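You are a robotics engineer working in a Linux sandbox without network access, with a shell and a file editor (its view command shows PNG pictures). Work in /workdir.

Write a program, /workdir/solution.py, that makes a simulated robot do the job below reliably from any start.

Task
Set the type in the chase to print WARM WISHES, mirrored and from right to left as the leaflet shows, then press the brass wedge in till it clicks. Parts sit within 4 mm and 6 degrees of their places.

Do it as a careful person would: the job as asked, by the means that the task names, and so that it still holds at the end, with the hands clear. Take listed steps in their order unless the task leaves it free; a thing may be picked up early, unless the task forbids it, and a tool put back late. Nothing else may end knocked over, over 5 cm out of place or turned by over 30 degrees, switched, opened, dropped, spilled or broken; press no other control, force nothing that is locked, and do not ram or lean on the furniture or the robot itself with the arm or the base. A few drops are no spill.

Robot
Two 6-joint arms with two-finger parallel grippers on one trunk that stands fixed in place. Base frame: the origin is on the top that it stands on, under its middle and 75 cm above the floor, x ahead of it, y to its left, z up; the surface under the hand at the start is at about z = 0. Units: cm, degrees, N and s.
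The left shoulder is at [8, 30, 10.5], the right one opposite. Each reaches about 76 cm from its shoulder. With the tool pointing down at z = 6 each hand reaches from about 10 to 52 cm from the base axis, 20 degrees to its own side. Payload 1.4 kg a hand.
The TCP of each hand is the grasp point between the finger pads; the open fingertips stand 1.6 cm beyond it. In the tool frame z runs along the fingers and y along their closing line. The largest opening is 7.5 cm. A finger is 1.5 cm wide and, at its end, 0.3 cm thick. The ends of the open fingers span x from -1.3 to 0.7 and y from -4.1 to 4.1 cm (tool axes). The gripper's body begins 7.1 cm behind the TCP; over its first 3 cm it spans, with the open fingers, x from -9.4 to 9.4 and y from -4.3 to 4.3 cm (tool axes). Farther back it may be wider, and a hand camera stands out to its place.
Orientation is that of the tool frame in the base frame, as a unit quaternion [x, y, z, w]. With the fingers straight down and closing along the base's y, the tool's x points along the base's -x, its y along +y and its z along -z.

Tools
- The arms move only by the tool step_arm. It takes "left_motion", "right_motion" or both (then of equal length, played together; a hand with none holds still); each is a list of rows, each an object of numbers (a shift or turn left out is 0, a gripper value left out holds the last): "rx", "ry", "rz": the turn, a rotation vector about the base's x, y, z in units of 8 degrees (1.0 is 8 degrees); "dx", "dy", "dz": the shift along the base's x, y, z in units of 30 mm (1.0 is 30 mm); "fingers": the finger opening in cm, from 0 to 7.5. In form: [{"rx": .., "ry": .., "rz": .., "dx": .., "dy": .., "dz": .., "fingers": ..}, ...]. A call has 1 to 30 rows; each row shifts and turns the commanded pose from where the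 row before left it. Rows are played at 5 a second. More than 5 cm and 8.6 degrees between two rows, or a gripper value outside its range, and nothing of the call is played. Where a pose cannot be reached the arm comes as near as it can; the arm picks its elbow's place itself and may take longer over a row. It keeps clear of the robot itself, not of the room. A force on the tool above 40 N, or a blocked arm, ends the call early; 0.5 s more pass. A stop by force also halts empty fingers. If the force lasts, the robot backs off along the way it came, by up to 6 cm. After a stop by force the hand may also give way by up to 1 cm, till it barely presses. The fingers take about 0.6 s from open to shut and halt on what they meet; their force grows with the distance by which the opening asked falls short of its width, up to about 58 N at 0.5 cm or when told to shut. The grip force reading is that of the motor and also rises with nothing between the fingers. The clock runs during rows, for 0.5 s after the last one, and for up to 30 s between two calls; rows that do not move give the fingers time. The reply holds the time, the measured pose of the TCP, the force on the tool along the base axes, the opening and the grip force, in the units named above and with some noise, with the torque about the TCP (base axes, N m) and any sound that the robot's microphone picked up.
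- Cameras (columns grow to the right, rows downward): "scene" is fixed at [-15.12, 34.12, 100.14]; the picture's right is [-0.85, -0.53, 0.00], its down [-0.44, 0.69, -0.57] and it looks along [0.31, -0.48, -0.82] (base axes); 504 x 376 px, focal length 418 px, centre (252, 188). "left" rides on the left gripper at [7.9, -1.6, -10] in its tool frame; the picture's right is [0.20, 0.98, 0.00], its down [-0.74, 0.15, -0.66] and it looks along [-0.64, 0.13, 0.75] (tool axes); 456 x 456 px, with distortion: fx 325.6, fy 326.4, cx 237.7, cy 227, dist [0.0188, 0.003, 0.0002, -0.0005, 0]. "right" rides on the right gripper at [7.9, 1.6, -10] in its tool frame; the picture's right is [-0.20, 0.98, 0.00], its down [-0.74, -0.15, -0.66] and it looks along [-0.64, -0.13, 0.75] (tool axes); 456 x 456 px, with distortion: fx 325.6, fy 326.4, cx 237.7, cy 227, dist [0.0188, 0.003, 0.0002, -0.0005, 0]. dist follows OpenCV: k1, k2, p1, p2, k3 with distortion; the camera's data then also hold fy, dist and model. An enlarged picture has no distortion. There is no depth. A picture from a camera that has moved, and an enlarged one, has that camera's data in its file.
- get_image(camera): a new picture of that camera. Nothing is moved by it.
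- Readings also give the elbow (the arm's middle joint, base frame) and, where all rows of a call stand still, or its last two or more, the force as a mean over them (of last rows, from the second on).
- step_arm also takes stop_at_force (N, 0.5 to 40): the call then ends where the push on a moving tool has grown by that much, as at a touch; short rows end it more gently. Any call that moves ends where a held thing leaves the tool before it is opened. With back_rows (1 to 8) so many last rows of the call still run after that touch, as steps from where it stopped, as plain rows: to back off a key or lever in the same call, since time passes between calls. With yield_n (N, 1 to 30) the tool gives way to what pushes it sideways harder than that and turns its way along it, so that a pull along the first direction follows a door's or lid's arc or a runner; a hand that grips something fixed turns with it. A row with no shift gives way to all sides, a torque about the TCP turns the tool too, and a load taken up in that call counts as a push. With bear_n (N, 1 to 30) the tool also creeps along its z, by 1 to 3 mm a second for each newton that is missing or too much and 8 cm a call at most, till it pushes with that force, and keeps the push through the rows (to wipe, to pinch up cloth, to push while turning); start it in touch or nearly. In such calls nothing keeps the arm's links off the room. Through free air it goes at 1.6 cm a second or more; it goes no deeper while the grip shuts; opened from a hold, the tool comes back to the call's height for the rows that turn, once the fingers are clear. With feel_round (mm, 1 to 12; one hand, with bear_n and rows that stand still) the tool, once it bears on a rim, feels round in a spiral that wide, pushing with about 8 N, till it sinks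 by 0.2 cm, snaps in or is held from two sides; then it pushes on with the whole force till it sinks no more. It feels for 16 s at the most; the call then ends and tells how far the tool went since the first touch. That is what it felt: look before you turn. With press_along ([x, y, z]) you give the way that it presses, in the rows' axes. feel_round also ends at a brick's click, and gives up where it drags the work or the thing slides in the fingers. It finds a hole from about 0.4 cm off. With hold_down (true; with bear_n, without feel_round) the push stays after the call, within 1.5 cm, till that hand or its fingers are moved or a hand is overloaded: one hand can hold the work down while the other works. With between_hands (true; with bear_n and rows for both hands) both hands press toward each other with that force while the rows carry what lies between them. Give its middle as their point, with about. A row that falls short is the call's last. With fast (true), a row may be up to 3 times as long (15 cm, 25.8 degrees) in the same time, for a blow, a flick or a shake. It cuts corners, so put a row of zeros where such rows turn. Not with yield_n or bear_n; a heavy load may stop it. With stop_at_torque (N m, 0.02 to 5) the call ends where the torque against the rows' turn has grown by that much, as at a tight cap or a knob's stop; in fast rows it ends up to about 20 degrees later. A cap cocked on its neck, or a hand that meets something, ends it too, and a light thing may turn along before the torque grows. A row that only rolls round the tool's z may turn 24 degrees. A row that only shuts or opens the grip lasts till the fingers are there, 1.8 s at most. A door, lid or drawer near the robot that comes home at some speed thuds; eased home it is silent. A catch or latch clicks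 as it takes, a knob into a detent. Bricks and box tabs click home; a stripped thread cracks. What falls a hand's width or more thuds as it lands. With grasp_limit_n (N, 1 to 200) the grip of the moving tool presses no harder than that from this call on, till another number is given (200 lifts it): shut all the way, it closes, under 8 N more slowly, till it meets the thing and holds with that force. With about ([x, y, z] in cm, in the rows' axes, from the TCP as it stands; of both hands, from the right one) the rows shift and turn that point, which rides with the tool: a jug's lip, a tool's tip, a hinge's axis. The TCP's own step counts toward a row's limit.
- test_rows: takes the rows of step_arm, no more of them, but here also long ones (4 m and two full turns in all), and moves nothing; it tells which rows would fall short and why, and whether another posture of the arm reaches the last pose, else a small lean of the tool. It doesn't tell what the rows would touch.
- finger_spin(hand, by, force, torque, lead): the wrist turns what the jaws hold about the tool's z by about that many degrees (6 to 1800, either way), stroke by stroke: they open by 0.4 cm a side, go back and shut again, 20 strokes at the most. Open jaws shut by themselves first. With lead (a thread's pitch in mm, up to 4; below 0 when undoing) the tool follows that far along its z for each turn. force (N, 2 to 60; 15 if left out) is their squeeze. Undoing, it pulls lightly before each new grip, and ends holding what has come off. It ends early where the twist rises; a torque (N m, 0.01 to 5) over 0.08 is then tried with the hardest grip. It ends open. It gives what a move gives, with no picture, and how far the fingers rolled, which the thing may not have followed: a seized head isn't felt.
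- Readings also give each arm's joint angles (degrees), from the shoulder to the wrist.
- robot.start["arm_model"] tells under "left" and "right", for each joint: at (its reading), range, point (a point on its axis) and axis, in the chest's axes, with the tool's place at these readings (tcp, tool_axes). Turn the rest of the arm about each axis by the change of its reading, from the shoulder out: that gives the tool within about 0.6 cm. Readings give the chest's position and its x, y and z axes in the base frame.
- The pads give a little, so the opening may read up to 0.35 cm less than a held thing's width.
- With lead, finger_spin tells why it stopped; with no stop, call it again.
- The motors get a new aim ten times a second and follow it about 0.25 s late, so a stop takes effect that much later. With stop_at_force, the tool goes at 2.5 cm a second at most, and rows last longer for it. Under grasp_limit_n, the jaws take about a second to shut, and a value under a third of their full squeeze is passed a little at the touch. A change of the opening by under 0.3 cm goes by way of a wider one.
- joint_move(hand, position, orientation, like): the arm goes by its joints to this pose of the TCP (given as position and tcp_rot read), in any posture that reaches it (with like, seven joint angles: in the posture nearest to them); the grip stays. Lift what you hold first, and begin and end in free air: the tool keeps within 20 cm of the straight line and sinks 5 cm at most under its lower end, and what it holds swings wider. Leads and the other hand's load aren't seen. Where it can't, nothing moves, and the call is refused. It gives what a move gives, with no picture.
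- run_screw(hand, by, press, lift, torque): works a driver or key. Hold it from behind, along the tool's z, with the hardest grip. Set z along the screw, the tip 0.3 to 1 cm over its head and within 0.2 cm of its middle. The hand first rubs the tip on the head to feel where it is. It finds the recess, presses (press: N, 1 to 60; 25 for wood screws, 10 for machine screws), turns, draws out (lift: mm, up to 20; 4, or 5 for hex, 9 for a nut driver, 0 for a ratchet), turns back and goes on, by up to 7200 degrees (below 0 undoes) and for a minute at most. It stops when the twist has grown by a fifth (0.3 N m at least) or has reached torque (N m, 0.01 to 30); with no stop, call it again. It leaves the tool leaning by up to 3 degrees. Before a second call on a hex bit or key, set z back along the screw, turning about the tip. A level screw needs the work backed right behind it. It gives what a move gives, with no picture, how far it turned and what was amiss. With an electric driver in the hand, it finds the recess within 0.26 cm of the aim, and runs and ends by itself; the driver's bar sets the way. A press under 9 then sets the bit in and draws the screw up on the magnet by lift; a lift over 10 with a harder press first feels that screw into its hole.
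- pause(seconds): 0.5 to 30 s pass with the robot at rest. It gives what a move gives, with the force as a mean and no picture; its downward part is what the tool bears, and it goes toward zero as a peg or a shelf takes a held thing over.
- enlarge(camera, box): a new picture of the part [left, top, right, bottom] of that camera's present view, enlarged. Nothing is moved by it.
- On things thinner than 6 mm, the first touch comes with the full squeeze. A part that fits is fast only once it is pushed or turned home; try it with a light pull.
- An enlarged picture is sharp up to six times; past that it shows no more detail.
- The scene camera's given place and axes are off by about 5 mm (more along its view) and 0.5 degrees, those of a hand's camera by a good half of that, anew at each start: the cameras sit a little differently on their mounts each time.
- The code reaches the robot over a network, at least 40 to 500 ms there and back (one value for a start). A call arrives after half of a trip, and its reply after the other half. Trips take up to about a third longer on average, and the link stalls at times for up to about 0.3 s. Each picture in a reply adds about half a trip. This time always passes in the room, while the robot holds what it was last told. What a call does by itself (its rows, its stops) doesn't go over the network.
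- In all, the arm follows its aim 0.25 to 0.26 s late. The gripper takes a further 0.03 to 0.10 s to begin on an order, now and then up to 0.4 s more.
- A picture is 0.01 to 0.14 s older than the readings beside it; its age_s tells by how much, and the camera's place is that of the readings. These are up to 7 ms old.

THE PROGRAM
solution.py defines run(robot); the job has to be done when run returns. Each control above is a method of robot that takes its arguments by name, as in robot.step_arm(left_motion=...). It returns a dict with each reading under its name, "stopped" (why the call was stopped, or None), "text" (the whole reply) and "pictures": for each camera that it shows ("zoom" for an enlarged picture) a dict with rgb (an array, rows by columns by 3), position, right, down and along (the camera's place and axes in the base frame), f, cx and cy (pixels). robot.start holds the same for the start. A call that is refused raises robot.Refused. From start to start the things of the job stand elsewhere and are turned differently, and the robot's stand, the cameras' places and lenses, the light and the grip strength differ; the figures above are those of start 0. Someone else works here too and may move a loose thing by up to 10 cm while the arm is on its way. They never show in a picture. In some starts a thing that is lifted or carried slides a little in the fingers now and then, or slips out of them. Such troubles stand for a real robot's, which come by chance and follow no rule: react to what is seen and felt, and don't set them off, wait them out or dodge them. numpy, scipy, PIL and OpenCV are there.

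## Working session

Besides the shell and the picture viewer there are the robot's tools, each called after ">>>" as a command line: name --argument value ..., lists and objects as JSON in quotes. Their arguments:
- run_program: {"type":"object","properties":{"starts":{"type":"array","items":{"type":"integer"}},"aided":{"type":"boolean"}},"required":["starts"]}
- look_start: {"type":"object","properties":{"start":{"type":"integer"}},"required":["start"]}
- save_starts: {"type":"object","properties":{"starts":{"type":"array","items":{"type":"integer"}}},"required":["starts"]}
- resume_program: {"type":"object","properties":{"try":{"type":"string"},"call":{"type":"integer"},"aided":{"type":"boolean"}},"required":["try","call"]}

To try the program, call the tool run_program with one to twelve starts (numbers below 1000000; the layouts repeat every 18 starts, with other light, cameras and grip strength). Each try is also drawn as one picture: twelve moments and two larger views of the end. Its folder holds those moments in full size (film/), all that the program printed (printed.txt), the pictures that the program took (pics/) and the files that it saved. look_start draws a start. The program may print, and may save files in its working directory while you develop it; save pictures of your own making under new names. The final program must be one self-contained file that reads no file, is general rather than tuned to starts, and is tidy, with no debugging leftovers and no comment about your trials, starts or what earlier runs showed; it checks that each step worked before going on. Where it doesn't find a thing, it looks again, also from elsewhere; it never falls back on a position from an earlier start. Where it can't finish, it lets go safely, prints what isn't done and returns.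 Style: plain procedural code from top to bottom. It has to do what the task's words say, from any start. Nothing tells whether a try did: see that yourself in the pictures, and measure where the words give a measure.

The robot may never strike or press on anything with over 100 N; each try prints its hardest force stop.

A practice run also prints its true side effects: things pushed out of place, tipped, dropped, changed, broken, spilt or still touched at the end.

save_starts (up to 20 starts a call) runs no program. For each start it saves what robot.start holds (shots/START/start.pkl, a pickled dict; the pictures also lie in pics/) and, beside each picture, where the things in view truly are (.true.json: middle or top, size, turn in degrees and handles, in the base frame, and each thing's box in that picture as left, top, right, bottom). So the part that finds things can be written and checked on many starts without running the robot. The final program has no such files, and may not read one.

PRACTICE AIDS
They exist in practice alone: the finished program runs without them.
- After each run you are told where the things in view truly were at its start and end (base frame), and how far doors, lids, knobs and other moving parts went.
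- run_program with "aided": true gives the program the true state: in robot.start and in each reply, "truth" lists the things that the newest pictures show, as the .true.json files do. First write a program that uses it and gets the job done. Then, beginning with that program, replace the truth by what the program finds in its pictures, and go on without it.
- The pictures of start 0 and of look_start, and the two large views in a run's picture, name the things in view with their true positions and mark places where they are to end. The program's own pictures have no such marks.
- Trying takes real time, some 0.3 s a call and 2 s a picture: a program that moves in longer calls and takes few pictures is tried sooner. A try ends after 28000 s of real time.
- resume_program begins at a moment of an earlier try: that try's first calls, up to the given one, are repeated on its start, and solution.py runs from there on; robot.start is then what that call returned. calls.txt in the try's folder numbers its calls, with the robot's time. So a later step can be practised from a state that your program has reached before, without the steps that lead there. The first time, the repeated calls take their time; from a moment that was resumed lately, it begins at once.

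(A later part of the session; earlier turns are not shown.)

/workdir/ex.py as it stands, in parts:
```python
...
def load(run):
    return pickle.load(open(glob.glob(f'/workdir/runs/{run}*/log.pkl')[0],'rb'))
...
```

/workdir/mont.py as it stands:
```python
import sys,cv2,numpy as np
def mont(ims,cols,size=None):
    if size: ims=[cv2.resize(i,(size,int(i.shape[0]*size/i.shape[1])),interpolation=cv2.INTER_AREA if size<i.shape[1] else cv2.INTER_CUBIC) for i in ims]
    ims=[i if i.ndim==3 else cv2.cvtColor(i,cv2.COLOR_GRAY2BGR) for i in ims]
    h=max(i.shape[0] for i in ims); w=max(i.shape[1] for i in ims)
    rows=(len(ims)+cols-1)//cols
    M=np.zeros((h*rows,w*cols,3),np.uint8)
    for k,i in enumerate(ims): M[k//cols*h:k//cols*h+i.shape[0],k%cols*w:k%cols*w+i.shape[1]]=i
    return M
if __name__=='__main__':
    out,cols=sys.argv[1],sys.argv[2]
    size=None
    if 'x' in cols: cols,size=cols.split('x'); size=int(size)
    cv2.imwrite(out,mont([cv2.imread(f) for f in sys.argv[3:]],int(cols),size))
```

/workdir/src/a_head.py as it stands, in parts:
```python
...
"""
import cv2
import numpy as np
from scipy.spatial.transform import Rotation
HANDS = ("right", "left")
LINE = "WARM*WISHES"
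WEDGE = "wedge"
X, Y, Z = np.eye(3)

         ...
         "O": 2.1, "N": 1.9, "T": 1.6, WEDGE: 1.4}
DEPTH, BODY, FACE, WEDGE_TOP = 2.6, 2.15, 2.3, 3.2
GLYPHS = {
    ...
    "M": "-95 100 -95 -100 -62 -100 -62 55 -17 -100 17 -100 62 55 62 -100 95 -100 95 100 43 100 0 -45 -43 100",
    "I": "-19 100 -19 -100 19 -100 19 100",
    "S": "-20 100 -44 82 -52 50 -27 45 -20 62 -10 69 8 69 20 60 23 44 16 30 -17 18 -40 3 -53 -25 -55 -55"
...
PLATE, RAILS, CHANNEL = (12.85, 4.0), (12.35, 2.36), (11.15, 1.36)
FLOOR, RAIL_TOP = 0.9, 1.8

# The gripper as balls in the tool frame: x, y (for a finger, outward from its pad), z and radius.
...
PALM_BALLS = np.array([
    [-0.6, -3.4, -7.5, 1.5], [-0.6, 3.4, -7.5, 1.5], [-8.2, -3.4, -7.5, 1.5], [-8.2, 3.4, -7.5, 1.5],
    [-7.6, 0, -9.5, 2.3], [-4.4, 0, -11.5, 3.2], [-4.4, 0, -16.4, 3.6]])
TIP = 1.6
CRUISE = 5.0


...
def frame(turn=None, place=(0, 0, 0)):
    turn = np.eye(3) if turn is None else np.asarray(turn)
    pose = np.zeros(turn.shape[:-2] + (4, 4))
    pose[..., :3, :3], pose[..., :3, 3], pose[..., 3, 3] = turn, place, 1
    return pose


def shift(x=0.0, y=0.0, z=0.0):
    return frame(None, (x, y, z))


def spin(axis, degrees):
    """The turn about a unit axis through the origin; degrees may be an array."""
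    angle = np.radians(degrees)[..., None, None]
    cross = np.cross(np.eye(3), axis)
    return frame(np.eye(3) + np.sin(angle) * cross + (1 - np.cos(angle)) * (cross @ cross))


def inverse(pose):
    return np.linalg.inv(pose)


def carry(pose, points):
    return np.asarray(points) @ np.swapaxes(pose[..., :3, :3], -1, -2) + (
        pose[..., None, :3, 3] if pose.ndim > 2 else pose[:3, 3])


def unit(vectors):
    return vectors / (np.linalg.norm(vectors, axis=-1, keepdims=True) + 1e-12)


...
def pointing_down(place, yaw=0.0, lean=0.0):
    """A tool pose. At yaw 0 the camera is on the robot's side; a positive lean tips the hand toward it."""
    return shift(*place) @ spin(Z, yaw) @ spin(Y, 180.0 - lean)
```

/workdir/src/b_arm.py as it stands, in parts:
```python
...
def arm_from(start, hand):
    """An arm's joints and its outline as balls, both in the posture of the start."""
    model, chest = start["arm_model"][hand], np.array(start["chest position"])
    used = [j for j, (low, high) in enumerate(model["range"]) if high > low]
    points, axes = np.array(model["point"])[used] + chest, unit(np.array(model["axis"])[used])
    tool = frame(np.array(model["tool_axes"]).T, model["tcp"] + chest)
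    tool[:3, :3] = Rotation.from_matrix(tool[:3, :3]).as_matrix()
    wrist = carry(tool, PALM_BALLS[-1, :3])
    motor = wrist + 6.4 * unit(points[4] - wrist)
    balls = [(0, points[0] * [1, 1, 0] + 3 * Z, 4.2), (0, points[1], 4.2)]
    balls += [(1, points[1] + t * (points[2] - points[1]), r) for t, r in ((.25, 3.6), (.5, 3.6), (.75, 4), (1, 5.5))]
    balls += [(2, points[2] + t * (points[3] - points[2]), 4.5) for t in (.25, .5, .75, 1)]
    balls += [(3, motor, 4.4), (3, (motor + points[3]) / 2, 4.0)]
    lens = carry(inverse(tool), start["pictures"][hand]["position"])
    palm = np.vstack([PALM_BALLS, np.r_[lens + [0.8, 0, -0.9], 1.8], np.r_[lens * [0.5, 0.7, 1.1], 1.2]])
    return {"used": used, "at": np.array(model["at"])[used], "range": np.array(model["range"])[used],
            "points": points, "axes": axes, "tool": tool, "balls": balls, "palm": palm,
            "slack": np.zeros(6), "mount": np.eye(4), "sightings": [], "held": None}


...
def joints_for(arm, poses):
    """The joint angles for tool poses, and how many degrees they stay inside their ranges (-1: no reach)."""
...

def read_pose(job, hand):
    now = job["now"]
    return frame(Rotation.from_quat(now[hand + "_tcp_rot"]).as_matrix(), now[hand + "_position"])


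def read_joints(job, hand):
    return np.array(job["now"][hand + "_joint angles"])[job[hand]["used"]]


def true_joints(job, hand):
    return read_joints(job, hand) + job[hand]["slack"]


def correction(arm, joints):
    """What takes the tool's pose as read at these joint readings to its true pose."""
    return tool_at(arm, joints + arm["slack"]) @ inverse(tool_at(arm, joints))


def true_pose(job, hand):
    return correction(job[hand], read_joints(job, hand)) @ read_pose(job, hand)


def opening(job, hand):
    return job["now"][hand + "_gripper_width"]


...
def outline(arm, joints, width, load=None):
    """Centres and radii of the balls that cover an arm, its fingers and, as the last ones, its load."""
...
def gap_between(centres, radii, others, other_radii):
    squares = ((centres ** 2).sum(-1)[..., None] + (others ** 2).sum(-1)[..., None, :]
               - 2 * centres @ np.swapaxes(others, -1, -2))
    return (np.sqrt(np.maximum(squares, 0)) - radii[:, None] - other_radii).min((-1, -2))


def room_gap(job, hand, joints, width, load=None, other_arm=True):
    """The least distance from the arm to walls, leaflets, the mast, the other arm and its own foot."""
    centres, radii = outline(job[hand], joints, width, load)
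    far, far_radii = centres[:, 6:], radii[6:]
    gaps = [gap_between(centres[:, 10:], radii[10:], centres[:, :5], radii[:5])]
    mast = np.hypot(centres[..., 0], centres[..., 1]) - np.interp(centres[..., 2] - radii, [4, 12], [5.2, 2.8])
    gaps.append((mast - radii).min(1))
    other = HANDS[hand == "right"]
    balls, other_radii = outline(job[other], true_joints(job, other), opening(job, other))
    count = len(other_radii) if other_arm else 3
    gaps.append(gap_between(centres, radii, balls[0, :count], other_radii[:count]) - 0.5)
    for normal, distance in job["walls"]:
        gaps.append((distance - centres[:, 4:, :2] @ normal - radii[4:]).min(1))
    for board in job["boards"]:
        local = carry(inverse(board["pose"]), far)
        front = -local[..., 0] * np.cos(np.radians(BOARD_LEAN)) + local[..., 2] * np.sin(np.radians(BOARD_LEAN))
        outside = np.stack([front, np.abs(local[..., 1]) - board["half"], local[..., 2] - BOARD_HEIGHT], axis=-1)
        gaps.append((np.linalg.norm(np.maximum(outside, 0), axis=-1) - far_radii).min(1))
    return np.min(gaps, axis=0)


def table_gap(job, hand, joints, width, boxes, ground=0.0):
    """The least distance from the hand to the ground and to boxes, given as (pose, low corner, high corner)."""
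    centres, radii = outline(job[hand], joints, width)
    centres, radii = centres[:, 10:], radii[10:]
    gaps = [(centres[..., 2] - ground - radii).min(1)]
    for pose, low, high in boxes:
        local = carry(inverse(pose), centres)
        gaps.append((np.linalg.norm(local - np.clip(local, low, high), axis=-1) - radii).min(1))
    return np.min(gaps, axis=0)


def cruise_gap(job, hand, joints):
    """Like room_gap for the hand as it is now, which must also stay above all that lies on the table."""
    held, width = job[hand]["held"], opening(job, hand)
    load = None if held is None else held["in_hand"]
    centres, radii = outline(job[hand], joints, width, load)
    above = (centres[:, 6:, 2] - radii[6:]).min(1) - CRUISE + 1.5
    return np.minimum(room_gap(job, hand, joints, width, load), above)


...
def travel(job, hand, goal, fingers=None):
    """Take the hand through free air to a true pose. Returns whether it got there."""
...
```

View /workdir/pics/a.png

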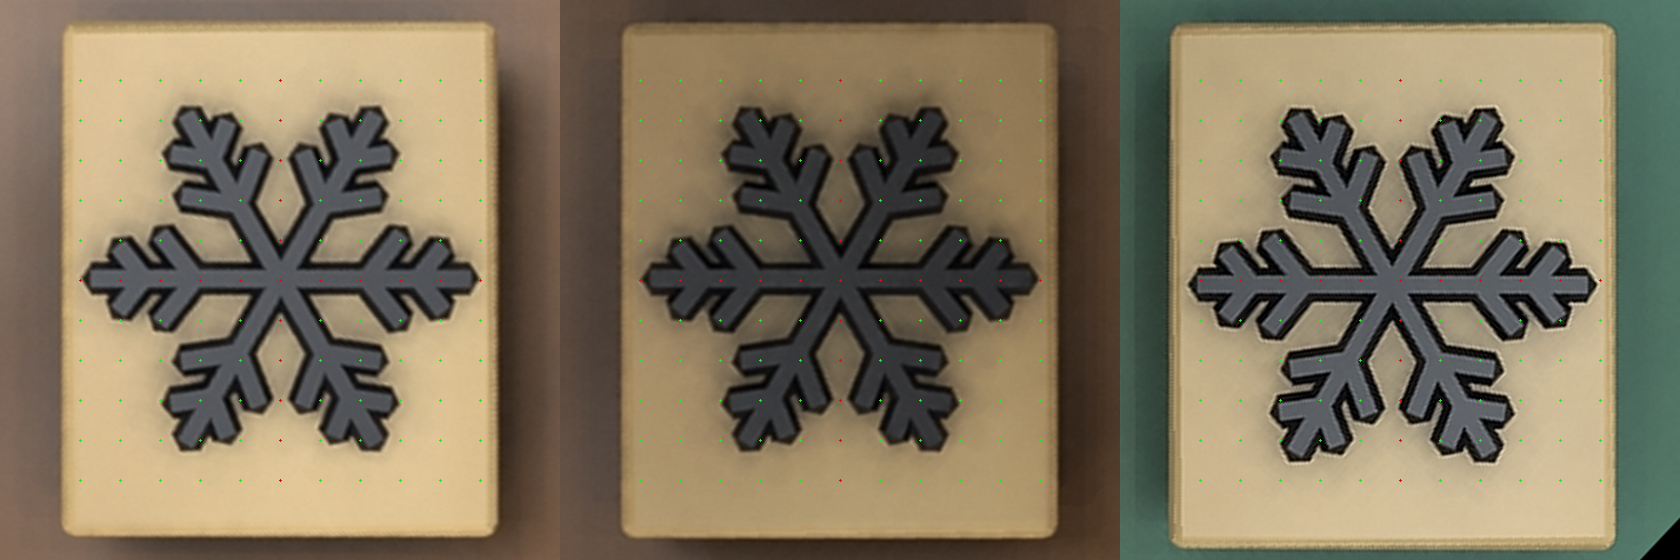

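```bash
cd /workdir && python - <<'E'
import re
a=open('src/a_head.py').read()
a=a.replace('import cv2\n','from itertools import product\n\nimport cv2\n')
a=a.replace('WEDGE = "wedge"\n','WEDGE, CHASE = "wedge", "chase"\n')
a=a.replace('''    "I": "-19''','''    "*": "15 -9 41 -9 58 -27 80 -21 99 0 80 21 58 27 41 9",
    "I": "-19''')
a=a.replace("DEPTH, BODY, FACE, WEDGE_TOP = 2.6, 2.15, 2.3, 3.2","DEPTH, BODY, FACE, DRAFT = 2.6, 2.15, 2.3, 0.03\nWEDGE_TOP, TAPER, WEDGE_FOOT = 3.2, 0.9, 0.9")
a=a.replace("FLOOR, RAIL_TOP = 0.9, 1.8","FLOOR, RAIL_TOP = 0.9, 1.8\nINLAY = -11.75")
a=a.replace('''TIP = 1.6
CRUISE = 5.0
''','''MAST_BALLS = np.array([[0, 0, 2, 5.2], [0, 0, 6.5, 4.0]] + [[0, 0, z, 2.9] for z in range(10, 80, 3)])
TIP = 1.6
CRUISE = 5.0

# The map of the table: its cells, and the space between the arms that is taken to be free of tall things.
PITCH = 0.5
CELLS = np.stack(np.meshgrid(np.arange(-20, 80, PITCH), np.arange(-100, 70, PITCH), 0.0, indexing="ij"), -1)[:, :, 0]
CORE = (CELLS[..., 0] < 38) & (np.abs(CELLS[..., 1]) < 40)
LEAFLET_LEAN = 0.27
''')
open('src/a_head.py','w').write(a)
b=open('src/b_arm.py').read()
b=b.replace('''    lens = carry(inverse(tool), start["pictures"][hand]["position"])
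    palm = np.vstack([PALM_BALLS, np.r_[lens + [0.8, 0, -0.9], 1.8], np.r_[lens * [0.5, 0.7, 1.1], 1.2]])
''','''    lens = inverse(pose_in(start, hand)) @ camera_of(start["pictures"][hand])
    palm = np.vstack([PALM_BALLS, np.r_[lens[:3, 3] + [0.8, 0, -0.9], 1.8], np.r_[lens[:3, 3] * [0.5, 0.7, 1.1], 1.2]])
''').replace('''"slack": np.zeros(6), "mount": np.eye(4), "sightings": [], "held": None}''','''"slack": np.zeros(6), "given_lens": lens, "lens": lens, "held": None}''')
b=b.replace('''def read_pose(job, hand):
    now = job["now"]
    return frame(Rotation.from_quat(now[hand + "_tcp_rot"]).as_matrix(), now[hand + "_position"])
''','''def pose_in(reply, hand):
    return frame(Rotation.from_quat(reply[hand + "_tcp_rot"]).as_matrix(), reply[hand + "_position"])


def camera_of(picture):
    axes = np.array([picture["right"], picture["down"], picture["along"]]).T
    return frame(Rotation.from_matrix(axes).as_matrix(), picture["position"])


def other_hand(hand):
    return HANDS[hand == "right"]


def read_pose(job, hand):
    return pose_in(job["now"], hand)
''')
i=b.index('def room_gap'); j=b.index('def table_gap')
b=b[:i]+'''def on_map(grid, points):
    cell = np.clip(np.rint((points[..., :2] - CELLS[0, 0, :2]) / PITCH).astype(int), 0, np.array(CORE.shape) - 1)
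    return grid[cell[..., 0], cell[..., 1]]


def wall_gap(job, points):
    """How far points are from the walls, the leaflets (they lean back) and all that has not been seen yet."""
    return on_map(job["room"], points - points[..., 2:] * LEAFLET_LEAN * X)


def balls_now(job, hand):
    centres, radii = outline(job[hand], true_joints(job, hand), opening(job, hand))
    return centres[0], radii


def room_gap(job, hand, joints, width, load=None, other_arm=True):
    """The least distance from the arm to walls, leaflets, the mast, the other arm and its own foot."""
    centres, radii = outline(job[hand], joints, width, load)
    others, other_radii = balls_now(job, other_hand(hand))
    count = len(others) if other_arm else 3
    return np.min([gap_between(centres[:, 10:], radii[10:], centres[:, :5], radii[:5]),
                   gap_between(centres, radii, MAST_BALLS[:, :3], MAST_BALLS[:, 3]),
                   gap_between(centres, radii, others[:count], other_radii[:count]) - 0.5,
                   (wall_gap(job, centres[:, 4:]) - radii[4:]).min(1)], axis=0)


'''+b[j:]
b=b.replace('def cruise_gap(job, hand, joints):','def cruise_gap(job, hand, joints, other_arm=True):').replace('np.minimum(room_gap(job, hand, joints, width, load), above)','np.minimum(room_gap(job, hand, joints, width, load, other_arm), above)')
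b=b.rstrip()+'''


def make_way(job, hand, point):
    """Swing the other arm away from where this hand is going to work."""
    other = other_hand(hand)
    arm, lane = job[other], np.linspace(job[hand]["points"][0], point, 8)

    def distance(joints):
        centres = outline(arm, joints, 7.5)[0][:, 5:, None]
        return np.minimum(np.linalg.norm((centres - lane)[..., :2], axis=-1).min((1, 2)), 26)

    now = true_joints(job, other)
    poses = np.array([shift(*arm["points"][0, :2]) @ spin(Z, swing) @ pointing_down((reach, 0, 13))
                      for swing, reach in product(range(-105, 106, 15), (20, 26))])
    joints, spare = joints_for(arm, poses)
    gain = distance(joints) - distance(now) - np.abs(joints - now).max(1) / 40
    gain[(spare < 4) | (cruise_gap(job, other, joints) < 1.5)] = 0
    for index in np.argsort(-gain)[:4]:
        if gain[index] < 2 or travel(job, other, poses[index]):
            break


'''
open('src/b_arm.py','w').write(b)
E
cat > src/c_view.py <<'E'
# ---------------------------------------------------------------- pictures

def project(view, points):
    local = (np.asarray(points) - view["pose"][:3, 3]) @ view["pose"][:3, :3]
    return np.clip(local[..., :2] / np.maximum(local[..., 2:], 0.01) * view["f"] + view["centre"], -9999, 9999)


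def sample(view, layer, points):
    """A layer of the picture where a grid of points appears in it; 0 outside the picture."""
    return cv2.remap(view[layer], project(view, points).astype(np.float32), None, cv2.INTER_LINEAR)


def eye_of(view):
    return view["pose"][:3, 3]


def scale_at(view, point):
    """Pixels to the cm."""
    return view["f"] / max((point - eye_of(view)) @ view["pose"][:3, 2], 1.0)


def finger_corners(width, side, grow=0.0):
    profile = ((0.7 + grow, TIP + grow, 0.3), (-0.3 - grow, TIP + grow, 0.3), (0.7 + grow, -5.5, 2.6), (-9.4, -5.5, 2.6))
    return np.array([(x, side * (width / 2 + y), z) for x, z, thick in profile for y in (-grow / 2, thick + grow)])


def clear_of_robot(job, view):
    """A layer that is 0 where the robot is in the picture and 1 elsewhere."""
    clear = np.ones(view["tone"].shape[:2], np.float32)
    balls = [MAST_BALLS]
    for hand in HANDS:
        balls.append(np.column_stack(balls_now(job, hand))[:10 if hand == view["camera"] else None])
        if hand == view["camera"]:
            palm = np.array(list(product((1.2, -9.4), (-6.5, 6.5), (-5.2, -6))))
            for corners in [palm] + [finger_corners(opening(job, hand), side, 0.25) for side in (1, -1)]:
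                pixels = project(view, carry(view["pose"] @ inverse(job[hand]["lens"]), corners))
                cv2.fillConvexPoly(clear, cv2.convexHull(pixels.astype(np.int32)), 0)
    for ball in np.vstack(balls):
        if (ball[:3] - eye_of(view)) @ view["pose"][:3, 2] > ball[3]:
            middle = project(view, ball[:3]).astype(int).tolist()
            cv2.circle(clear, middle, int(ball[3] * scale_at(view, ball[:3])), 0, -1)
    return clear


def placed_camera(job, view):
    """Where the camera truly was for a picture, as far as the arm's errors are known by now."""
    if view["camera"] == "scene":
        return view["read"]
    arm = job[view["camera"]]
    return correction(arm, view["joints"]) @ view["read"] @ inverse(arm["given_lens"]) @ arm["lens"]


def view_of(job, camera, picture):
    """A picture with its camera's data. Its tone holds the log of red, and how warm and how yellow each pixel is."""
    logs = np.log(cv2.GaussianBlur(picture["rgb"].astype(np.float32), (0, 0), 0.8) + 10)
    view = {"camera": camera, "read": camera_of(picture), "f": picture["f"],
            "centre": np.array([picture["cx"], picture["cy"]]) - 0.5,
            "joints": None if camera == "scene" else read_joints(job, camera),
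            "tone": logs @ np.float32([[1, 1, -0.6], [0, 0, 1], [0, -1, -0.4]])}
    view["pose"] = placed_camera(job, view)
    view["clear"] = clear_of_robot(job, view)
    return view


def look(job, camera, point=None, span=None):
    """Take a picture without distortion: the whole view, or one that is span cm wide around a point."""
    lens = job["robot"].start["pictures"][camera]
    size = np.array(lens["rgb"].shape[1::-1])
    middle, half = size / 2, size / 2
    if point is not None:
        pose = camera_of(lens) if camera == "scene" else true_pose(job, camera) @ job[camera]["lens"]
        whole = {"pose": pose, "f": lens["f"], "centre": (lens["cx"], lens["cy"])}
        half = half * np.clip(span * scale_at(whole, point) / size.min(), 1 / 6, 1)
        middle = np.clip(project(whole, point), half, size - half)
    box = np.r_[middle - half, middle + half].astype(int).tolist()
    return view_of(job, camera, job["robot"].enlarge(camera=camera, box=box)["pictures"]["zoom"])


def viewpoints(job, hand, point, distance, slant=15.0, toward=None):
    """Tool poses that have point in the free half of the hand's picture, with their costs, best first.

    The camera should be about this far away, look this many degrees off the vertical, and look along toward.
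    """
    arm = job[hand]
    yaw, lean, ahead, stretch = np.array(list(product(
        range(0, 360, 20), (-25, -12, 0, 15, 30), (20, 32), (0.8, 1, 1.25, 1.6)))).T
    poses = spin(Z, yaw) @ spin(Y, 180 - lean)
    sight = (poses @ arm["lens"] @ spin(X, 41 - ahead))[:, :3, 2]
    eyes = point - sight * (distance * stretch)[:, None]
    poses[:, :3, 3] = eyes - poses[:, :3, :3] @ arm["lens"][:3, 3]
    joints, spare = joints_for(arm, poses)
    cost = (np.abs(np.degrees(np.arccos(-sight[:, 2])) - slant) / 15 + 4 * np.abs(np.log(stretch))
            + np.abs(joints - true_joints(job, hand)).max(1) / 120 + np.abs(lean) / 60)
    if toward is not None:
        cost += 3 * (1 - unit(sight[:, :2]) @ toward[:2])
    good = np.flatnonzero(spare > 4)
    if len(good):
        rays = point + np.linspace(0.1, 0.8, 8)[:, None] * (eyes[good] - point)[:, None]
        own, radii = outline(arm, joints[good], 7.5)
        hidden = np.minimum(gap_between(rays, np.zeros(8), own[:, :10], radii[:10]),
                            gap_between(rays, np.zeros(8), MAST_BALLS[:, :3], MAST_BALLS[:, 3]))
        cost[good] += np.clip(2 - hidden, 0, 4) * 2
        good = good[cruise_gap(job, hand, joints[good], False) > 1.2]
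    return [(cost[index], hand, poses[index]) for index in good[np.argsort(cost[good])]]


def aim(job, hands, point, distance, **wishes):
    """Bring one of these hands' cameras to bear on a point. Returns that hand, or None."""
    options = [option for hand in hands for option in viewpoints(job, hand, point, distance, **wishes)[:3]]
    for _, hand, pose in sorted(options, key=lambda option: option[0]):
        make_way(job, hand, pose[:3, 3])
        if travel(job, hand, pose, None if job[hand]["held"] else 7.5):
            return hand
    return None


E
cat > src/dev.py <<'E'

# ======== development only
import pickle, time, traceback, sys
np.set_printoptions(precision=2, suppress=True, linewidth=200)
LOG = []
OUT = open('out.txt', 'w')
def say(*a): print(*a, file=OUT, flush=True)
class Spy:
    def __init__(s, r): s.r = r; s.start = r.start; s.Refused = r.Refused; s.n = 0; s.last = r.start
    def __getattr__(s, name):
        def call(**k):
            out = getattr(s.r, name)(**k); s.n += 1
            if 'clock' in out and 'right_position' in out: s.last = out
            LOG.append(dict(n=s.n, call=name, args=k, out=out, read={a: b for a, b in s.last.items() if a != 'pictures'}))
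            if out.get('stopped') or name != 'test_rows' and any(w in out['text'] for w in ('reach', 'sound', 'short')):
                say('   #', s.n, name, out.get('stopped'), [l for l in out['text'].split('\n') if any(w in l for w in ('reach', 'sound', 'short'))])
            return out
        return call
def dump(robot, **k): pickle.dump(dict(start=robot.start, log=LOG, **k), open('log.pkl', 'wb'))
E
cat > prog.py <<'E'
def run(robot):
    robot=Spy(robot); t0=time.time()
    free=((CELLS[...,0]<41)&(np.abs(CELLS[...,1])<45)).astype(np.uint8)
    job={'robot':robot,'now':robot.start,'room':(cv2.distanceTransform(free,cv2.DIST_L2,5)-cv2.distanceTransform(1-free,cv2.DIST_L2,5))*PITCH}
    for h in HANDS: job[h]=arm_from(robot.start,h)
    tr=robot.start['truth']; tr=tr['things'] if isinstance(tr,dict) else tr
    try:
        look(job,'scene')
        for x,y in product((12,42),(-55,-20,15)): look(job,'scene',np.array([x,y,0.]),40)
        for h in HANDS: look(job,h)
        for x,y in [(25,-22),(42,-40),(45,-58),(20,-55),(5,-48),(12,-12),(40,-5),(25,5),(45,10),(25,30),(10,10)]:
            h=aim(job,HANDS,np.array([x,y,0.]),30,slant=25); say(x,y,h,time.time()-t0, h and true_joints(job,h))
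            if h: look(job,h)
        ch=np.random.default_rng(int(abs(robot.start['pictures']['scene']['position'][0]*1000)))
        todo=[t for t in tr if 'wedge' in t['name'] or t['tilt']>45]*2+[t for t in tr if 'block' in t['name'] and ch.random()<.5]
        for t in todo:
            a=ch.random()*6.3; c=np.array(t['centre'])
            h=aim(job,HANDS,c,20,**(dict(slant=40,toward=np.array([np.cos(a),np.sin(a)])) if ch.random()<.5 else {})); say(t['name'],h,time.time()-t0)
            if h: look(job,h,c,12)
    except Exception: say(traceback.format_exc()); print('CRASH')
    dump(robot); print(time.time()-t0)
E
cat src/a_head.py src/b_arm.py src/c_view.py src/dev.py prog.py > solution.py && python - <<'E'
import pickle,time
exec(open('/workdir/solution.py').read())
st=pickle.load(open('shots/0/start.pkl','rb'))
free=((CELLS[...,0]<41)&(np.abs(CELLS[...,1])<45)).astype(np.uint8)
job={'now':st,'room':(cv2.distanceTransform(free,cv2.DIST_L2,5)-cv2.distanceTransform(1-free,cv2.DIST_L2,5))*PITCH}
for h in HANDS: job[h]=arm_from(st,h)
print(job['right']['lens'], st['pictures']['right']['along'])
for x,y in [(25,-22),(42,-40),(45,-58),(20,-55),(5,-48),(12,-12),(40,-5),(25,5),(45,10),(25,30),(10,10)]:
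    t=time.time(); o=sorted([o for h in HANDS for o in viewpoints(job,h,np.array([x,y,0.]),30,25)],key=lambda o:o[0])
    if o:
        c,h,T=o[0]; v={'pose':T@job[h]['lens'],'f':326,'centre':(237,227)}
        print(x,y,len(o),round(c,2),h,eye_of(v),project(v,[x,y,0]),round(time.time()-t,2))
    else: print(x,y,'none')
v=view_of(job,'scene',st['pictures']['scene']); a=(st['pictures']['scene']['rgb']*(.4+.6*v['clear'][...,None])).astype(np.uint8)
v=view_of(job,'right',st['pictures']['right']); b=(st['pictures']['right']['rgb']*(.5+.5*v['clear'][...,None])+(1-v['clear'][...,None])*[60,0,0]).astype(np.uint8)
from mont import mont
cv2.imwrite('pics/a.png',mont([a[...,::-1],b[...,::-1]],2))
E
```

```text
[[ -0.2   -0.74  -0.64   7.85]
 [  0.98  -0.15  -0.13   1.6 ]
 [  0.    -0.66   0.75 -10.05]
 [  0.     0.     0.     1.  ]] [ 0.61 -0.13 -0.78]
25 -22 140 1.08 right [15.13 -9.46 25.4 ] [237.   175.37] 0.08
42 -40 20 2.01 right [ 22.76 -29.53  20.49] [237.   175.37] 0.08
45 -58 1 5.38 right [ 28.53 -19.05  22.7 ] [237.   175.37] 0.07
20 -55 3 4.52 right [ 18.31 -22.    17.74] [237.   175.37] 0.07
5 -48 none
12 -12 116 1.34 right [ 6.43 -3.08 28.1 ] [237.   175.37] 0.07
40 -5 112 1.18 right [ 29.64 -18.71  24.59] [237.   101.86] 0.07
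25 5 229 0.89 left [24.53 20.94 25.41] [237.   175.37] 0.08
45 10 59 1.18 left [27.95  7.91 24.6 ] [237.   101.86] 0.07
25 30 94 1.22 left [25.47 14.06 25.41] [237.   175.37] 0.07
10 10 104 1.54 right [21.71 -2.58 24.59] [237.   101.86] 0.08
```

View /workdir/pics/a.png

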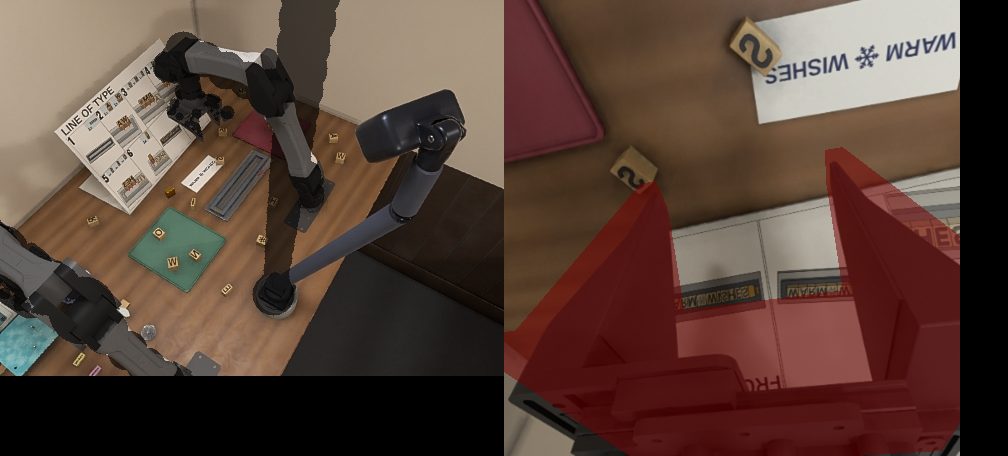

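```bash
cd /workdir && python - <<'E'
import pickle,time
exec(open('/workdir/solution.py').read())
st=pickle.load(open('shots/0/start.pkl','rb')); p=st['pictures']['scene']; T=camera_of(p)
for u in [(280,292),(297,275),(403,212),(437,150),(375,140)]:
    r=T[:3,:3]@[(u[0]-p['cx'])/p['f'],(u[1]-p['cy'])/p['f'],1]; print(T[:3,3]-r*T[1,3]/r[1])
E
sed -i 's/palm = np.array(list(product((1.2, -9.4), (-6.5, 6.5), (-5.2, -6))))/palm = np.array(list(product((1.2, -9.4), (-6.5, 6.5), (-6.7, -7))))/' src/c_view.py
```

```text
[-1.34  0.    5.67]
[-4.49  0.   19.53]
[-16.43   0.    54.48]
[-16.35   0.    66.69]
[-10.03   0.    64.44]
```

```bash
cd /workdir && python - <<'E'
a=open('src/a_head.py').read()
a=a.replace("MAST_BALLS = np.array([[0, 0, 2, 5.2], [0, 0, 6.5, 4.0]] + [[0, 0, z, 2.9] for z in range(10, 80, 3)])",
"MAST_BALLS = np.array([[0, 0, 2, 5.2], [0, 0, 6.5, 4.0], [-15, -4, 65, 5], [-15, 4, 65, 5]]\n                      + [[0.32 * (4 - z), 0, z, 2.9] for z in range(10, 62, 3)])")
open('src/a_head.py','w').write(a)
E
cat src/a_head.py src/b_arm.py src/c_view.py src/dev.py prog.py > solution.py
```

```text
(no output)
```

>>> run_program --starts '[20,33,22,23,25,31,35,28]' --aided true

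```text
start 20: the program ran to its end; ended at 86 s after 53 calls; force stops 0; side effects: none; picture: runs/009_start20/film.png
truly, at the start (base frame, cm): type chase middle [30.4, -25.9, 1.0], turned -2.0 degrees; letter w block middle [51.6, 1.1, 1.2], turned 108.0 degrees; letter a block middle [23.4, -44.5, 1.6], turned -35.0 degrees; letter r block middle [34.0, 8.4, 1.2], turned -112.0 degrees; letter m block middle [35.4, -53.0, 1.6], turned -81.0 degrees; snowflake block middle [26.3, -10.0, 1.2], turned -46.0 degrees; letter w block middle [27.4, -34.6, 1.2], turned -89.0 degrees; letter i block middle [44.3, -16.9, 1.2], turned 12.0 degrees; letter s block middle [32.5, -36.5, 1.2], turned 158.0 degrees; letter h block middle [46.6, -52.3, 1.2], turned 52.0 degrees; letter e block middle [24.5, 15.7, 0.7], turned 76.0 degrees; letter s block middle [10.8, -49.1, 1.2], turned 152.0 degrees; brass wedge middle [34.4, -15.1, 1.6], turned -136.0 degrees; round album tag middle [44.5, 24.0, 1.8], turned -86.0 degrees; printed proof card middle [40.7, -27.4, 0.1], turned -91.0 degrees; snowflake stud middle [32.8, 29.5, 0.4], turned -90.0 degrees
truly, at the end (base frame, cm): type chase middle [30.4, -25.9, 1.0], turned -2.0 degrees; letter w block middle [51.6, 1.1, 1.2], turned 108.0 degrees; letter a block middle [23.4, -44.5, 1.6], turned -35.0 degrees; letter r block middle [34.0, 8.4, 1.2], turned -112.0 degrees; letter m block middle [35.4, -53.0, 1.6], turned -81.0 degrees; snowflake block middle [26.3, -10.0, 1.2], turned -46.0 degrees; letter w block middle [27.4, -34.6, 1.2], turned -89.0 degrees; letter i block middle [44.3, -16.9, 1.2], turned 12.0 degrees; letter s block middle [32.5, -36.5, 1.2], turned 158.0 degrees;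 letter h block middle [46.6, -52.3, 1.2], turned 52.0 degrees; brass wedge middle [34.4, -15.1, 1.6], turned -136.0 degrees; letter t block middle [31.4, -49.4, 1.6], turned -87.0 degrees; red type tray middle [31.4, -49.4, 0.4], turned -89.0 degrees; snowflake stud middle [32.8, 29.5, 0.4], turned -90.0 degrees; printed proof card middle [40.7, -27.4, 0.1], turned -91.0 degrees; paper rose middle [21.5, 23.0, 0.8], turned -90.0 degrees
80.65103554725647

start 33: the program ran to its end; ended at 79 s after 53 calls; force stops 0; side effects: none; picture: runs/009_start33/film.png
truly, at the start (base frame, cm): type chase middle [27.9, -12.3, 0.9], turned -88.0 degrees; letter w block middle [36.2, -5.4, 1.2], turned -27.0 degrees; letter a block middle [18.2, -3.6, 1.2], turned -123.0 degrees; letter r block middle [43.2, 13.1, 1.2], turned -31.0 degrees; letter m block middle [40.3, -22.9, 1.4], turned 2.0 degrees; snowflake block middle [31.5, 15.8, 1.6], turned -134.0 degrees; letter w block middle [36.8, -35.7, 1.6], turned 155.0 degrees; letter i block middle [38.2, 23.5, 1.2], turned 105.0 degrees; letter s block middle [11.7, -41.3, 1.2], turned 103.0 degrees; letter h block middle [39.2, -30.0, 1.6], turned 156.0 degrees; letter e block middle [41.4, -5.8, 1.2], turned -34.0 degrees; letter s block middle [18.2, -41.4, 1.2], turned -145.0 degrees; brass wedge middle [45.3, -9.1, 0.7], turned -130.0 degrees; round album tag middle [44.5, 34.0, 1.8], turned -86.0 degrees; paper leaf spray middle [31.0, 32.5, 1.1], turned -90.0 degrees; leaf rest middle [31.0, 32.5, 0.4], turned -90.0 degrees
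truly, at the end (base frame, cm): type chase middle [27.9, -12.3, 0.9], turned -88.0 degrees; letter w block middle [36.2, -5.4, 1.2], turned -27.0 degrees; letter a block middle [18.2, -3.6, 1.2], turned -123.0 degrees; letter r block middle [43.2, 13.1, 1.2], turned -31.0 degrees; letter m block middle [40.3, -22.9, 1.4], turned 2.0 degrees; snowflake block middle [31.5, 15.8, 1.6], turned -134.0 degrees; letter w block middle [36.8, -35.7, 1.6], turned 155.0 degrees; letter i block middle [38.2, 23.5, 1.2], turned 105.0 degrees; letter s block middle [11.7, -41.3, 1.2], turned 103.0 degrees; letter e block middle [41.4, -5.8, 1.2], turned -34.0 degrees; letter s block middle [18.2, -41.4, 1.2], turned -145.0 degrees; brass wedge middle [45.3, -9.1, 0.7], turned -130.0 degrees; letter o block middle [35.5, 11.5, 1.6], turned -96.0 degrees; paper leaf spray middle [31.0, 32.5, 1.1], turned -90.0 degrees; letter t block middle [32.4, -36.6, 1.6], turned -84.0 degrees; leaf rest middle [31.0, 32.5, 0.4], turned -90.0 degrees
76.30087423324585

start 22: the program ran to its end; ended at 88 s after 48 calls; force stops 0; side effects: none; picture: runs/009_start22/film.png
truly, at the start (base frame, cm): type chase middle [23.0, -3.0, 0.9], turned -85.0 degrees; letter w block middle [43.5, -4.4, 1.4], turned 64.0 degrees; letter a block middle [43.2, -32.9, 1.2], turned -175.0 degrees; letter r block middle [47.2, 23.8, 1.2], turned 73.0 degrees; letter m block middle [16.4, -36.4, 1.2], turned -144.0 degrees; snowflake block middle [35.6, 36.9, 1.2], turned 167.0 degrees; letter w block middle [35.5, -32.6, 1.6], turned -111.0 degrees; letter i block middle [15.7, 15.6, 1.2], turned 66.0 degrees; letter s block middle [35.8, -9.9, 1.2], turned 122.0 degrees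; letter h block middle [36.1, 2.2, 1.2], turned -92.0 degrees; letter e block middle [44.0, 31.7, 1.2], turned 111.0 degrees; letter s block middle [13.1, -29.5, 1.2], turned 16.0 degrees; letter o block middle [35.5, 21.5, 1.6], turned -96.0 degrees; letter t block middle [28.5, -28.2, 1.6], turned -95.0 degrees; red type tray middle [28.5, -28.2, 0.4], turned -97.0 degrees; green type tray middle [29.5, 21.5, 0.4], turned -90.0 degrees
truly, at the end (base frame, cm): type chase middle [23.0, -3.0, 0.9], turned -85.0 degrees; letter w block middle [43.5, -4.4, 1.4], turned 64.0 degrees; letter a block middle [43.2, -32.9, 1.2], turned -175.0 degrees; letter r block middle [47.2, 23.8, 1.2], turned 73.0 degrees; letter m block middle [16.4, -36.4, 1.2], turned -144.0 degrees; snowflake block middle [35.6, 36.9, 1.2], turned 167.0 degrees; letter w block middle [35.5, -32.6, 1.6], turned -111.0 degrees; letter h block middle [36.1, 2.2, 1.2], turned -92.0 degrees; letter e block middle [44.0, 31.7, 1.2], turned 111.0 degrees; letter s block middle [13.1, -29.5, 1.2], turned 16.0 degrees; brass wedge middle [40.3, 8.5, 1.6], turned -76.0 degrees; letter t block middle [28.5, -28.2, 1.6], turned -95.0 degrees; red type tray middle [28.5, -28.2, 0.4], turned -97.0 degrees; letter o block middle [35.5, 21.5, 1.6], turned -96.0 degrees; green type tray middle [29.5, 21.5, 0.4], turned -90.0 degrees; letter n block middle [23.5, 21.5, 1.6], turned -94.0 degrees
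80.7871024608612

start 23: the program ran to its end; ended at 77 s after 46 calls; force stops 0; side effects: none; picture: runs/009_start23/film.png
truly, at the start (base frame, cm): type chase middle [17.5, -18.7, 0.9], turned 89.0 degrees; letter w block middle [22.7, 20.3, 1.2], turned -65.0 degrees; letter a block middle [39.0, -34.8, 1.2], turned 10.0 degrees; letter r block middle [32.8, -1.8, 1.6], turned -53.0 degrees; letter m block middle [29.1, -24.7, 1.2], turned -79.0 degrees; snowflake block middle [31.7, -10.3, 1.2], turned -28.0 degrees; letter w block middle [28.9, -56.8, 1.2], turned -175.0 degrees; letter i block middle [26.2, -18.0, 1.2], turned 49.0 degrees; letter s block middle [30.7, -18.0, 1.2], turned 124.0 degrees; letter h block middle [3.5, -48.2, 1.2], turned 67.0 degrees; letter e block middle [10.7, -2.8, 1.2], turned -159.0 degrees; letter s block middle [28.5, -30.1, 1.2], turned -155.0 degrees; brass wedge middle [25.4, -8.9, 1.6], turned -77.0 degrees; round album tag middle [39.5, 29.0, 1.8], turned -86.0 degrees; type leaflet middle [52.8, -23.7, 13.3], turned -88.0 degrees; printed proof card middle [35.5, -23.0, 0.1], turned -93.0 degrees
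truly, at the end (base frame, cm): type chase middle [17.5, -18.7, 0.9], turned 89.0 degrees; letter w block middle [22.7, 20.3, 1.2], turned -65.0 degrees; letter a block middle [39.0, -34.8, 1.2], turned 10.0 degrees; letter r block middle [32.8, -1.8, 1.6], turned -53.0 degrees; letter m block middle [29.1, -24.7, 1.2], turned -79.0 degrees; snowflake block middle [31.7, -10.3, 1.2], turned -28.0 degrees; letter w block middle [28.9, -56.8, 1.2], turned -175.0 degrees; letter s block middle [30.7, -18.0, 1.2], turned 124.0 degrees; letter h block middle [3.5, -48.2, 1.2], turned 67.0 degrees; letter e block middle [10.7, -2.8, 1.2], turned -159.0 degrees; letter s block middle [28.5, -30.1, 1.2], turned -155.0 degrees; letter t block middle [24.5, -43.5, 1.6], turned -88.0 degrees; red type tray middle [24.5, -43.5, 0.4], turned -90.0 degrees; green type tray middle [24.9, 5.2, 0.4], turned -90.0 degrees; printed proof card middle [35.5, -23.0, 0.1], turned -93.0 degrees; letter o block middle [30.9, 5.1, 1.6], turned -96.0 degrees
69.76542401313782

start 25: the program ran to its end; ended at 87 s after 53 calls; force stops 0; side effects: none; picture: runs/009_start25/film.png
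truly, at the start (base frame, cm): type chase middle [26.0, -12.2, 0.9], turned -89.0 degrees; letter w block middle [50.1, 11.2, 1.2], turned 7.0 degrees; letter a block middle [5.2, -44.9, 1.2], turned 79.0 degrees; letter r block middle [44.4, -2.1, 1.2], turned 8.0 degrees; letter m block middle [15.3, -37.0, 1.2], turned 85.0 degrees; snowflake block middle [25.2, 26.6, 1.2], turned -34.0 degrees; letter w block middle [33.9, -23.8, 1.2], turned -13.0 degrees; letter i block middle [18.2, -1.3, 1.2], turned 21.0 degrees; letter s block middle [16.7, -21.0, 1.2], turned 47.0 degrees; letter h block middle [43.4, -38.0, 1.2], turned -91.0 degrees; letter e block middle [9.8, -0.3, 1.2], turned 9.0 degrees; letter s block middle [33.2, -16.3, 1.2], turned 135.0 degrees; brass wedge middle [33.5, -11.1, 1.6], turned -37.0 degrees; round album tag middle [44.5, 34.0, 1.8], turned -86.0 degrees; paper leaf spray middle [31.0, 32.5, 1.1], turned -90.0 degrees; leaf rest middle [31.0, 32.5, 0.4], turned -90.0 degrees
truly, at the end (base frame, cm): type chase middle [26.0, -12.2, 0.9], turned -89.0 degrees; letter w block middle [50.1, 11.2, 1.2], turned 7.0 degrees; letter a block middle [5.2, -44.9, 1.2], turned 79.0 degrees; letter m block middle [15.3, -37.0, 1.2], turned 85.0 degrees; snowflake block middle [25.2, 26.6, 1.2], turned -34.0 degrees; letter w block middle [33.9, -23.8, 1.2], turned -13.0 degrees; letter i block middle [18.2, -1.3, 1.2], turned 21.0 degrees; letter s block middle [16.7, -21.0, 1.2], turned 47.0 degrees; letter e block middle [9.8, -0.3, 1.2], turned 9.0 degrees; letter s block middle [33.7, -19.8, 1.2], turned 136.0 degrees; brass wedge middle [33.5, -11.1, 1.6], turned -37.0 degrees; printed proof card middle [40.5, -18.0, 0.1], turned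 -93.0 degrees; red type tray middle [29.5, -38.5, 0.4], turned -90.0 degrees; type leaflet middle [58.7, -18.4, 13.3], turned -88.0 degrees; green type tray middle [29.5, 11.5, 0.4], turned -90.0 degrees; paper rose middle [21.5, 33.0, 0.8], turned -90.0 degrees
79.04036355018616

start 31: the program ran to its end; ended at 95 s after 53 calls; force stops 0; side effects: none; picture: runs/009_start31/film.png
truly, at the start (base frame, cm): type chase middle [18.8, -47.8, 0.9], turned 173.0 degrees; letter w block middle [15.1, -30.3, 1.2], turned -77.0 degrees; letter a block middle [15.6, -57.8, 1.2], turned -86.0 degrees; letter r block middle [13.1, -16.0, 1.2], turned -97.0 degrees; snowflake block middle [43.6, -37.5, 1.2], turned 116.0 degrees; letter i block middle [31.9, -6.5, 1.2], turned 92.0 degrees; letter s block middle [31.0, -37.0, 1.2], turned 177.0 degrees; letter h block middle [28.0, -56.6, 1.2], turned 45.0 degrees; letter e block middle [38.0, -33.3, 1.2], turned -146.0 degrees; letter s block middle [42.3, -68.8, 1.2], turned -8.0 degrees; brass wedge middle [42.7, -30.7, 1.6], turned -10.0 degrees; blue album page middle [44.5, 35.0, 2.0], turned -89.0 degrees; page rest middle [44.5, 35.0, 0.7], turned -90.0 degrees; teal album cover middle [44.5, 19.5, 2.3], turned -91.0 degrees; letter o block middle [35.5, -18.5, 1.6], turned -96.0 degrees; album back board middle [27.0, 35.0, 3.8], turned -90.0 degrees
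truly, at the end (base frame, cm): type chase middle [18.8, -47.8, 0.9], turned 173.0 degrees; letter w block middle [15.1, -30.3, 1.2], turned -77.0 degrees; letter a block middle [15.6, -57.8, 1.2], turned -86.0 degrees; letter r block middle [13.1, -16.0, 1.2], turned -97.0 degrees; letter i block middle [31.9, -6.5, 1.2], turned 92.0 degrees; letter s block middle [31.0, -37.0, 1.2], turned 177.0 degrees; letter e block middle [38.0, -33.3, 1.2], turned -146.0 degrees; brass wedge middle [42.7, -30.7, 1.6], turned -10.0 degrees; letter o block middle [35.5, -18.5, 1.6], turned -96.0 degrees; green type tray middle [29.5, -18.5, 0.4], turned -90.0 degrees; thumb nut middle [28.5, 21.5, 0.7], turned -90.0 degrees; yellow word plate middle [31.0, 16.0, 0.4], turned -88.0 degrees; pink word plate middle [26.0, 16.0, 0.4], turned -94.0 degrees; thumb nut middle [22.5, 21.5, 0.7], turned -90.0 degrees; letter n block middle [23.5, -18.5, 1.6], turned -94.0 degrees; white word plate middle [21.0, 16.0, 0.4], turned -87.0 degrees
86.00241231918335

start 35: the program ran to its end; ended at 63 s after 43 calls; force stops 0; side effects: none; picture: runs/009_start35/film.png
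truly, at the start (base frame, cm): type chase middle [20.5, -1.5, 0.9], turned -44.0 degrees; letter w block middle [51.6, 26.8, 1.2], turned 138.0 degrees; letter a block middle [26.3, -25.5, 1.6], turned 108.0 degrees; letter r block middle [42.1, 7.1, 1.2], turned 17.0 degrees; letter m block middle [13.4, -21.9, 1.2], turned -103.0 degrees; snowflake block middle [47.0, 18.8, 1.2], turned -58.0 degrees; letter w block middle [22.9, -18.1, 1.2], turned -103.0 degrees; letter s block middle [36.3, -34.8, 1.6], turned -94.0 degrees; letter h block middle [41.1, -16.9, 1.3], turned 125.0 degrees; letter e block middle [42.4, 13.8, 1.2], turned 71.0 degrees; letter s block middle [37.6, -12.2, 1.4], turned 102.0 degrees; brass wedge middle [36.5, 5.1, 1.6], turned 97.0 degrees; letter o block middle [35.5, 21.5, 1.6], turned -96.0 degrees; letter t block middle [30.8, -30.7, 1.6], turned -91.0 degrees; red type tray middle [30.8, -30.7, 0.4], turned -93.0 degrees; green type tray middle [29.5, 21.5, 0.4], turned -90.0 degrees
truly, at the end (base frame, cm): type chase middle [20.5, -1.5, 0.9], turned -44.0 degrees; letter w block middle [51.6, 26.8, 1.2], turned 138.0 degrees; letter a block middle [26.3, -25.5, 1.6], turned 108.0 degrees; letter r block middle [42.1, 7.1, 1.2], turned 17.0 degrees; letter m block middle [13.4, -21.9, 1.2], turned -103.0 degrees; snowflake block middle [47.0, 18.8, 1.2], turned -58.0 degrees; letter w block middle [22.9, -18.1, 1.2], turned -103.0 degrees; letter s block middle [36.3, -34.8, 1.6], turned -94.0 degrees; letter h block middle [41.1, -16.9, 1.3], turned 125.0 degrees; letter e block middle [42.4, 13.8, 1.2], turned 71.0 degrees; letter s block middle [37.6, -12.2, 1.4], turned 102.0 degrees; brass wedge middle [36.5,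 5.1, 1.6], turned 97.0 degrees; letter o block middle [35.5, 21.5, 1.6], turned -96.0 degrees; letter t block middle [30.8, -30.7, 1.6], turned -91.0 degrees; red type tray middle [30.8, -30.7, 0.4], turned -93.0 degrees; green type tray middle [29.5, 21.5, 0.4], turned -90.0 degrees
62.21746373176575

start 28: the program ran to its end; ended at 98 s after 53 calls; force stops 0; side effects: none; picture: runs/009_start28/film.png
truly, at the start (base frame, cm): type chase middle [26.5, -3.8, 0.9], turned -87.0 degrees; letter w block middle [48.1, 30.1, 1.2], turned 146.0 degrees; letter a block middle [37.7, -14.8, 1.3], turned 33.0 degrees; letter r block middle [14.2, 3.7, 1.2], turned 130.0 degrees; letter m block middle [13.0, -2.3, 1.2], turned -121.0 degrees; snowflake block middle [10.1, 12.8, 1.2], turned 45.0 degrees; letter w block middle [31.4, -39.4, 1.2], turned -125.0 degrees; letter i block middle [14.3, -17.7, 1.2], turned -33.0 degrees; letter s block middle [45.2, -29.7, 1.2], turned -177.0 degrees; letter h block middle [43.4, -23.7, 1.2], turned 115.0 degrees; letter e block middle [34.4, 5.0, 1.2], turned 135.0 degrees; letter s block middle [34.3, -1.8, 1.2], turned 178.0 degrees; brass wedge middle [41.0, 2.4, 1.6], turned 139.0 degrees; letter o block middle [35.5, 21.5, 1.6], turned -96.0 degrees; letter t block middle [29.5, -28.5, 1.6], turned -88.0 degrees; red type tray middle [29.5, -28.5, 0.4], turned -90.0 degrees
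truly, at the end (base frame, cm): type chase middle [26.5, -3.8, 0.9], turned -87.0 degrees; letter w block middle [48.1, 30.1, 1.2], turned 146.0 degrees; letter a block middle [37.7, -14.8, 1.3], turned 33.0 degrees; letter r block middle [14.2, 3.7, 1.2], turned 130.0 degrees; letter m block middle [13.0, -2.3, 1.2], turned -121.0 degrees; snowflake block middle [10.1, 12.8, 1.2], turned 45.0 degrees; letter w block middle [31.4, -39.4, 1.2], turned -125.0 degrees; letter i block middle [14.3, -17.7, 1.2], turned -33.0 degrees; letter s block middle [45.2, -29.7, 1.2], turned -177.0 degrees; letter h block middle [43.4, -23.7, 1.2], turned 115.0 degrees; letter e block middle [34.4, 5.0, 1.2], turned 135.0 degrees; letter s block middle [34.3, -1.8, 1.2], turned 178.0 degrees; letter o block middle [35.5, 21.5, 1.6], turned -96.0 degrees; green type tray middle [29.5, 21.5, 0.4], turned -90.0 degrees; letter n block middle [23.5, 21.5, 1.6], turned -94.0 degrees; letter t block middle [29.5, -28.5, 1.6], turned -88.0 degrees
85.75051856040955
```

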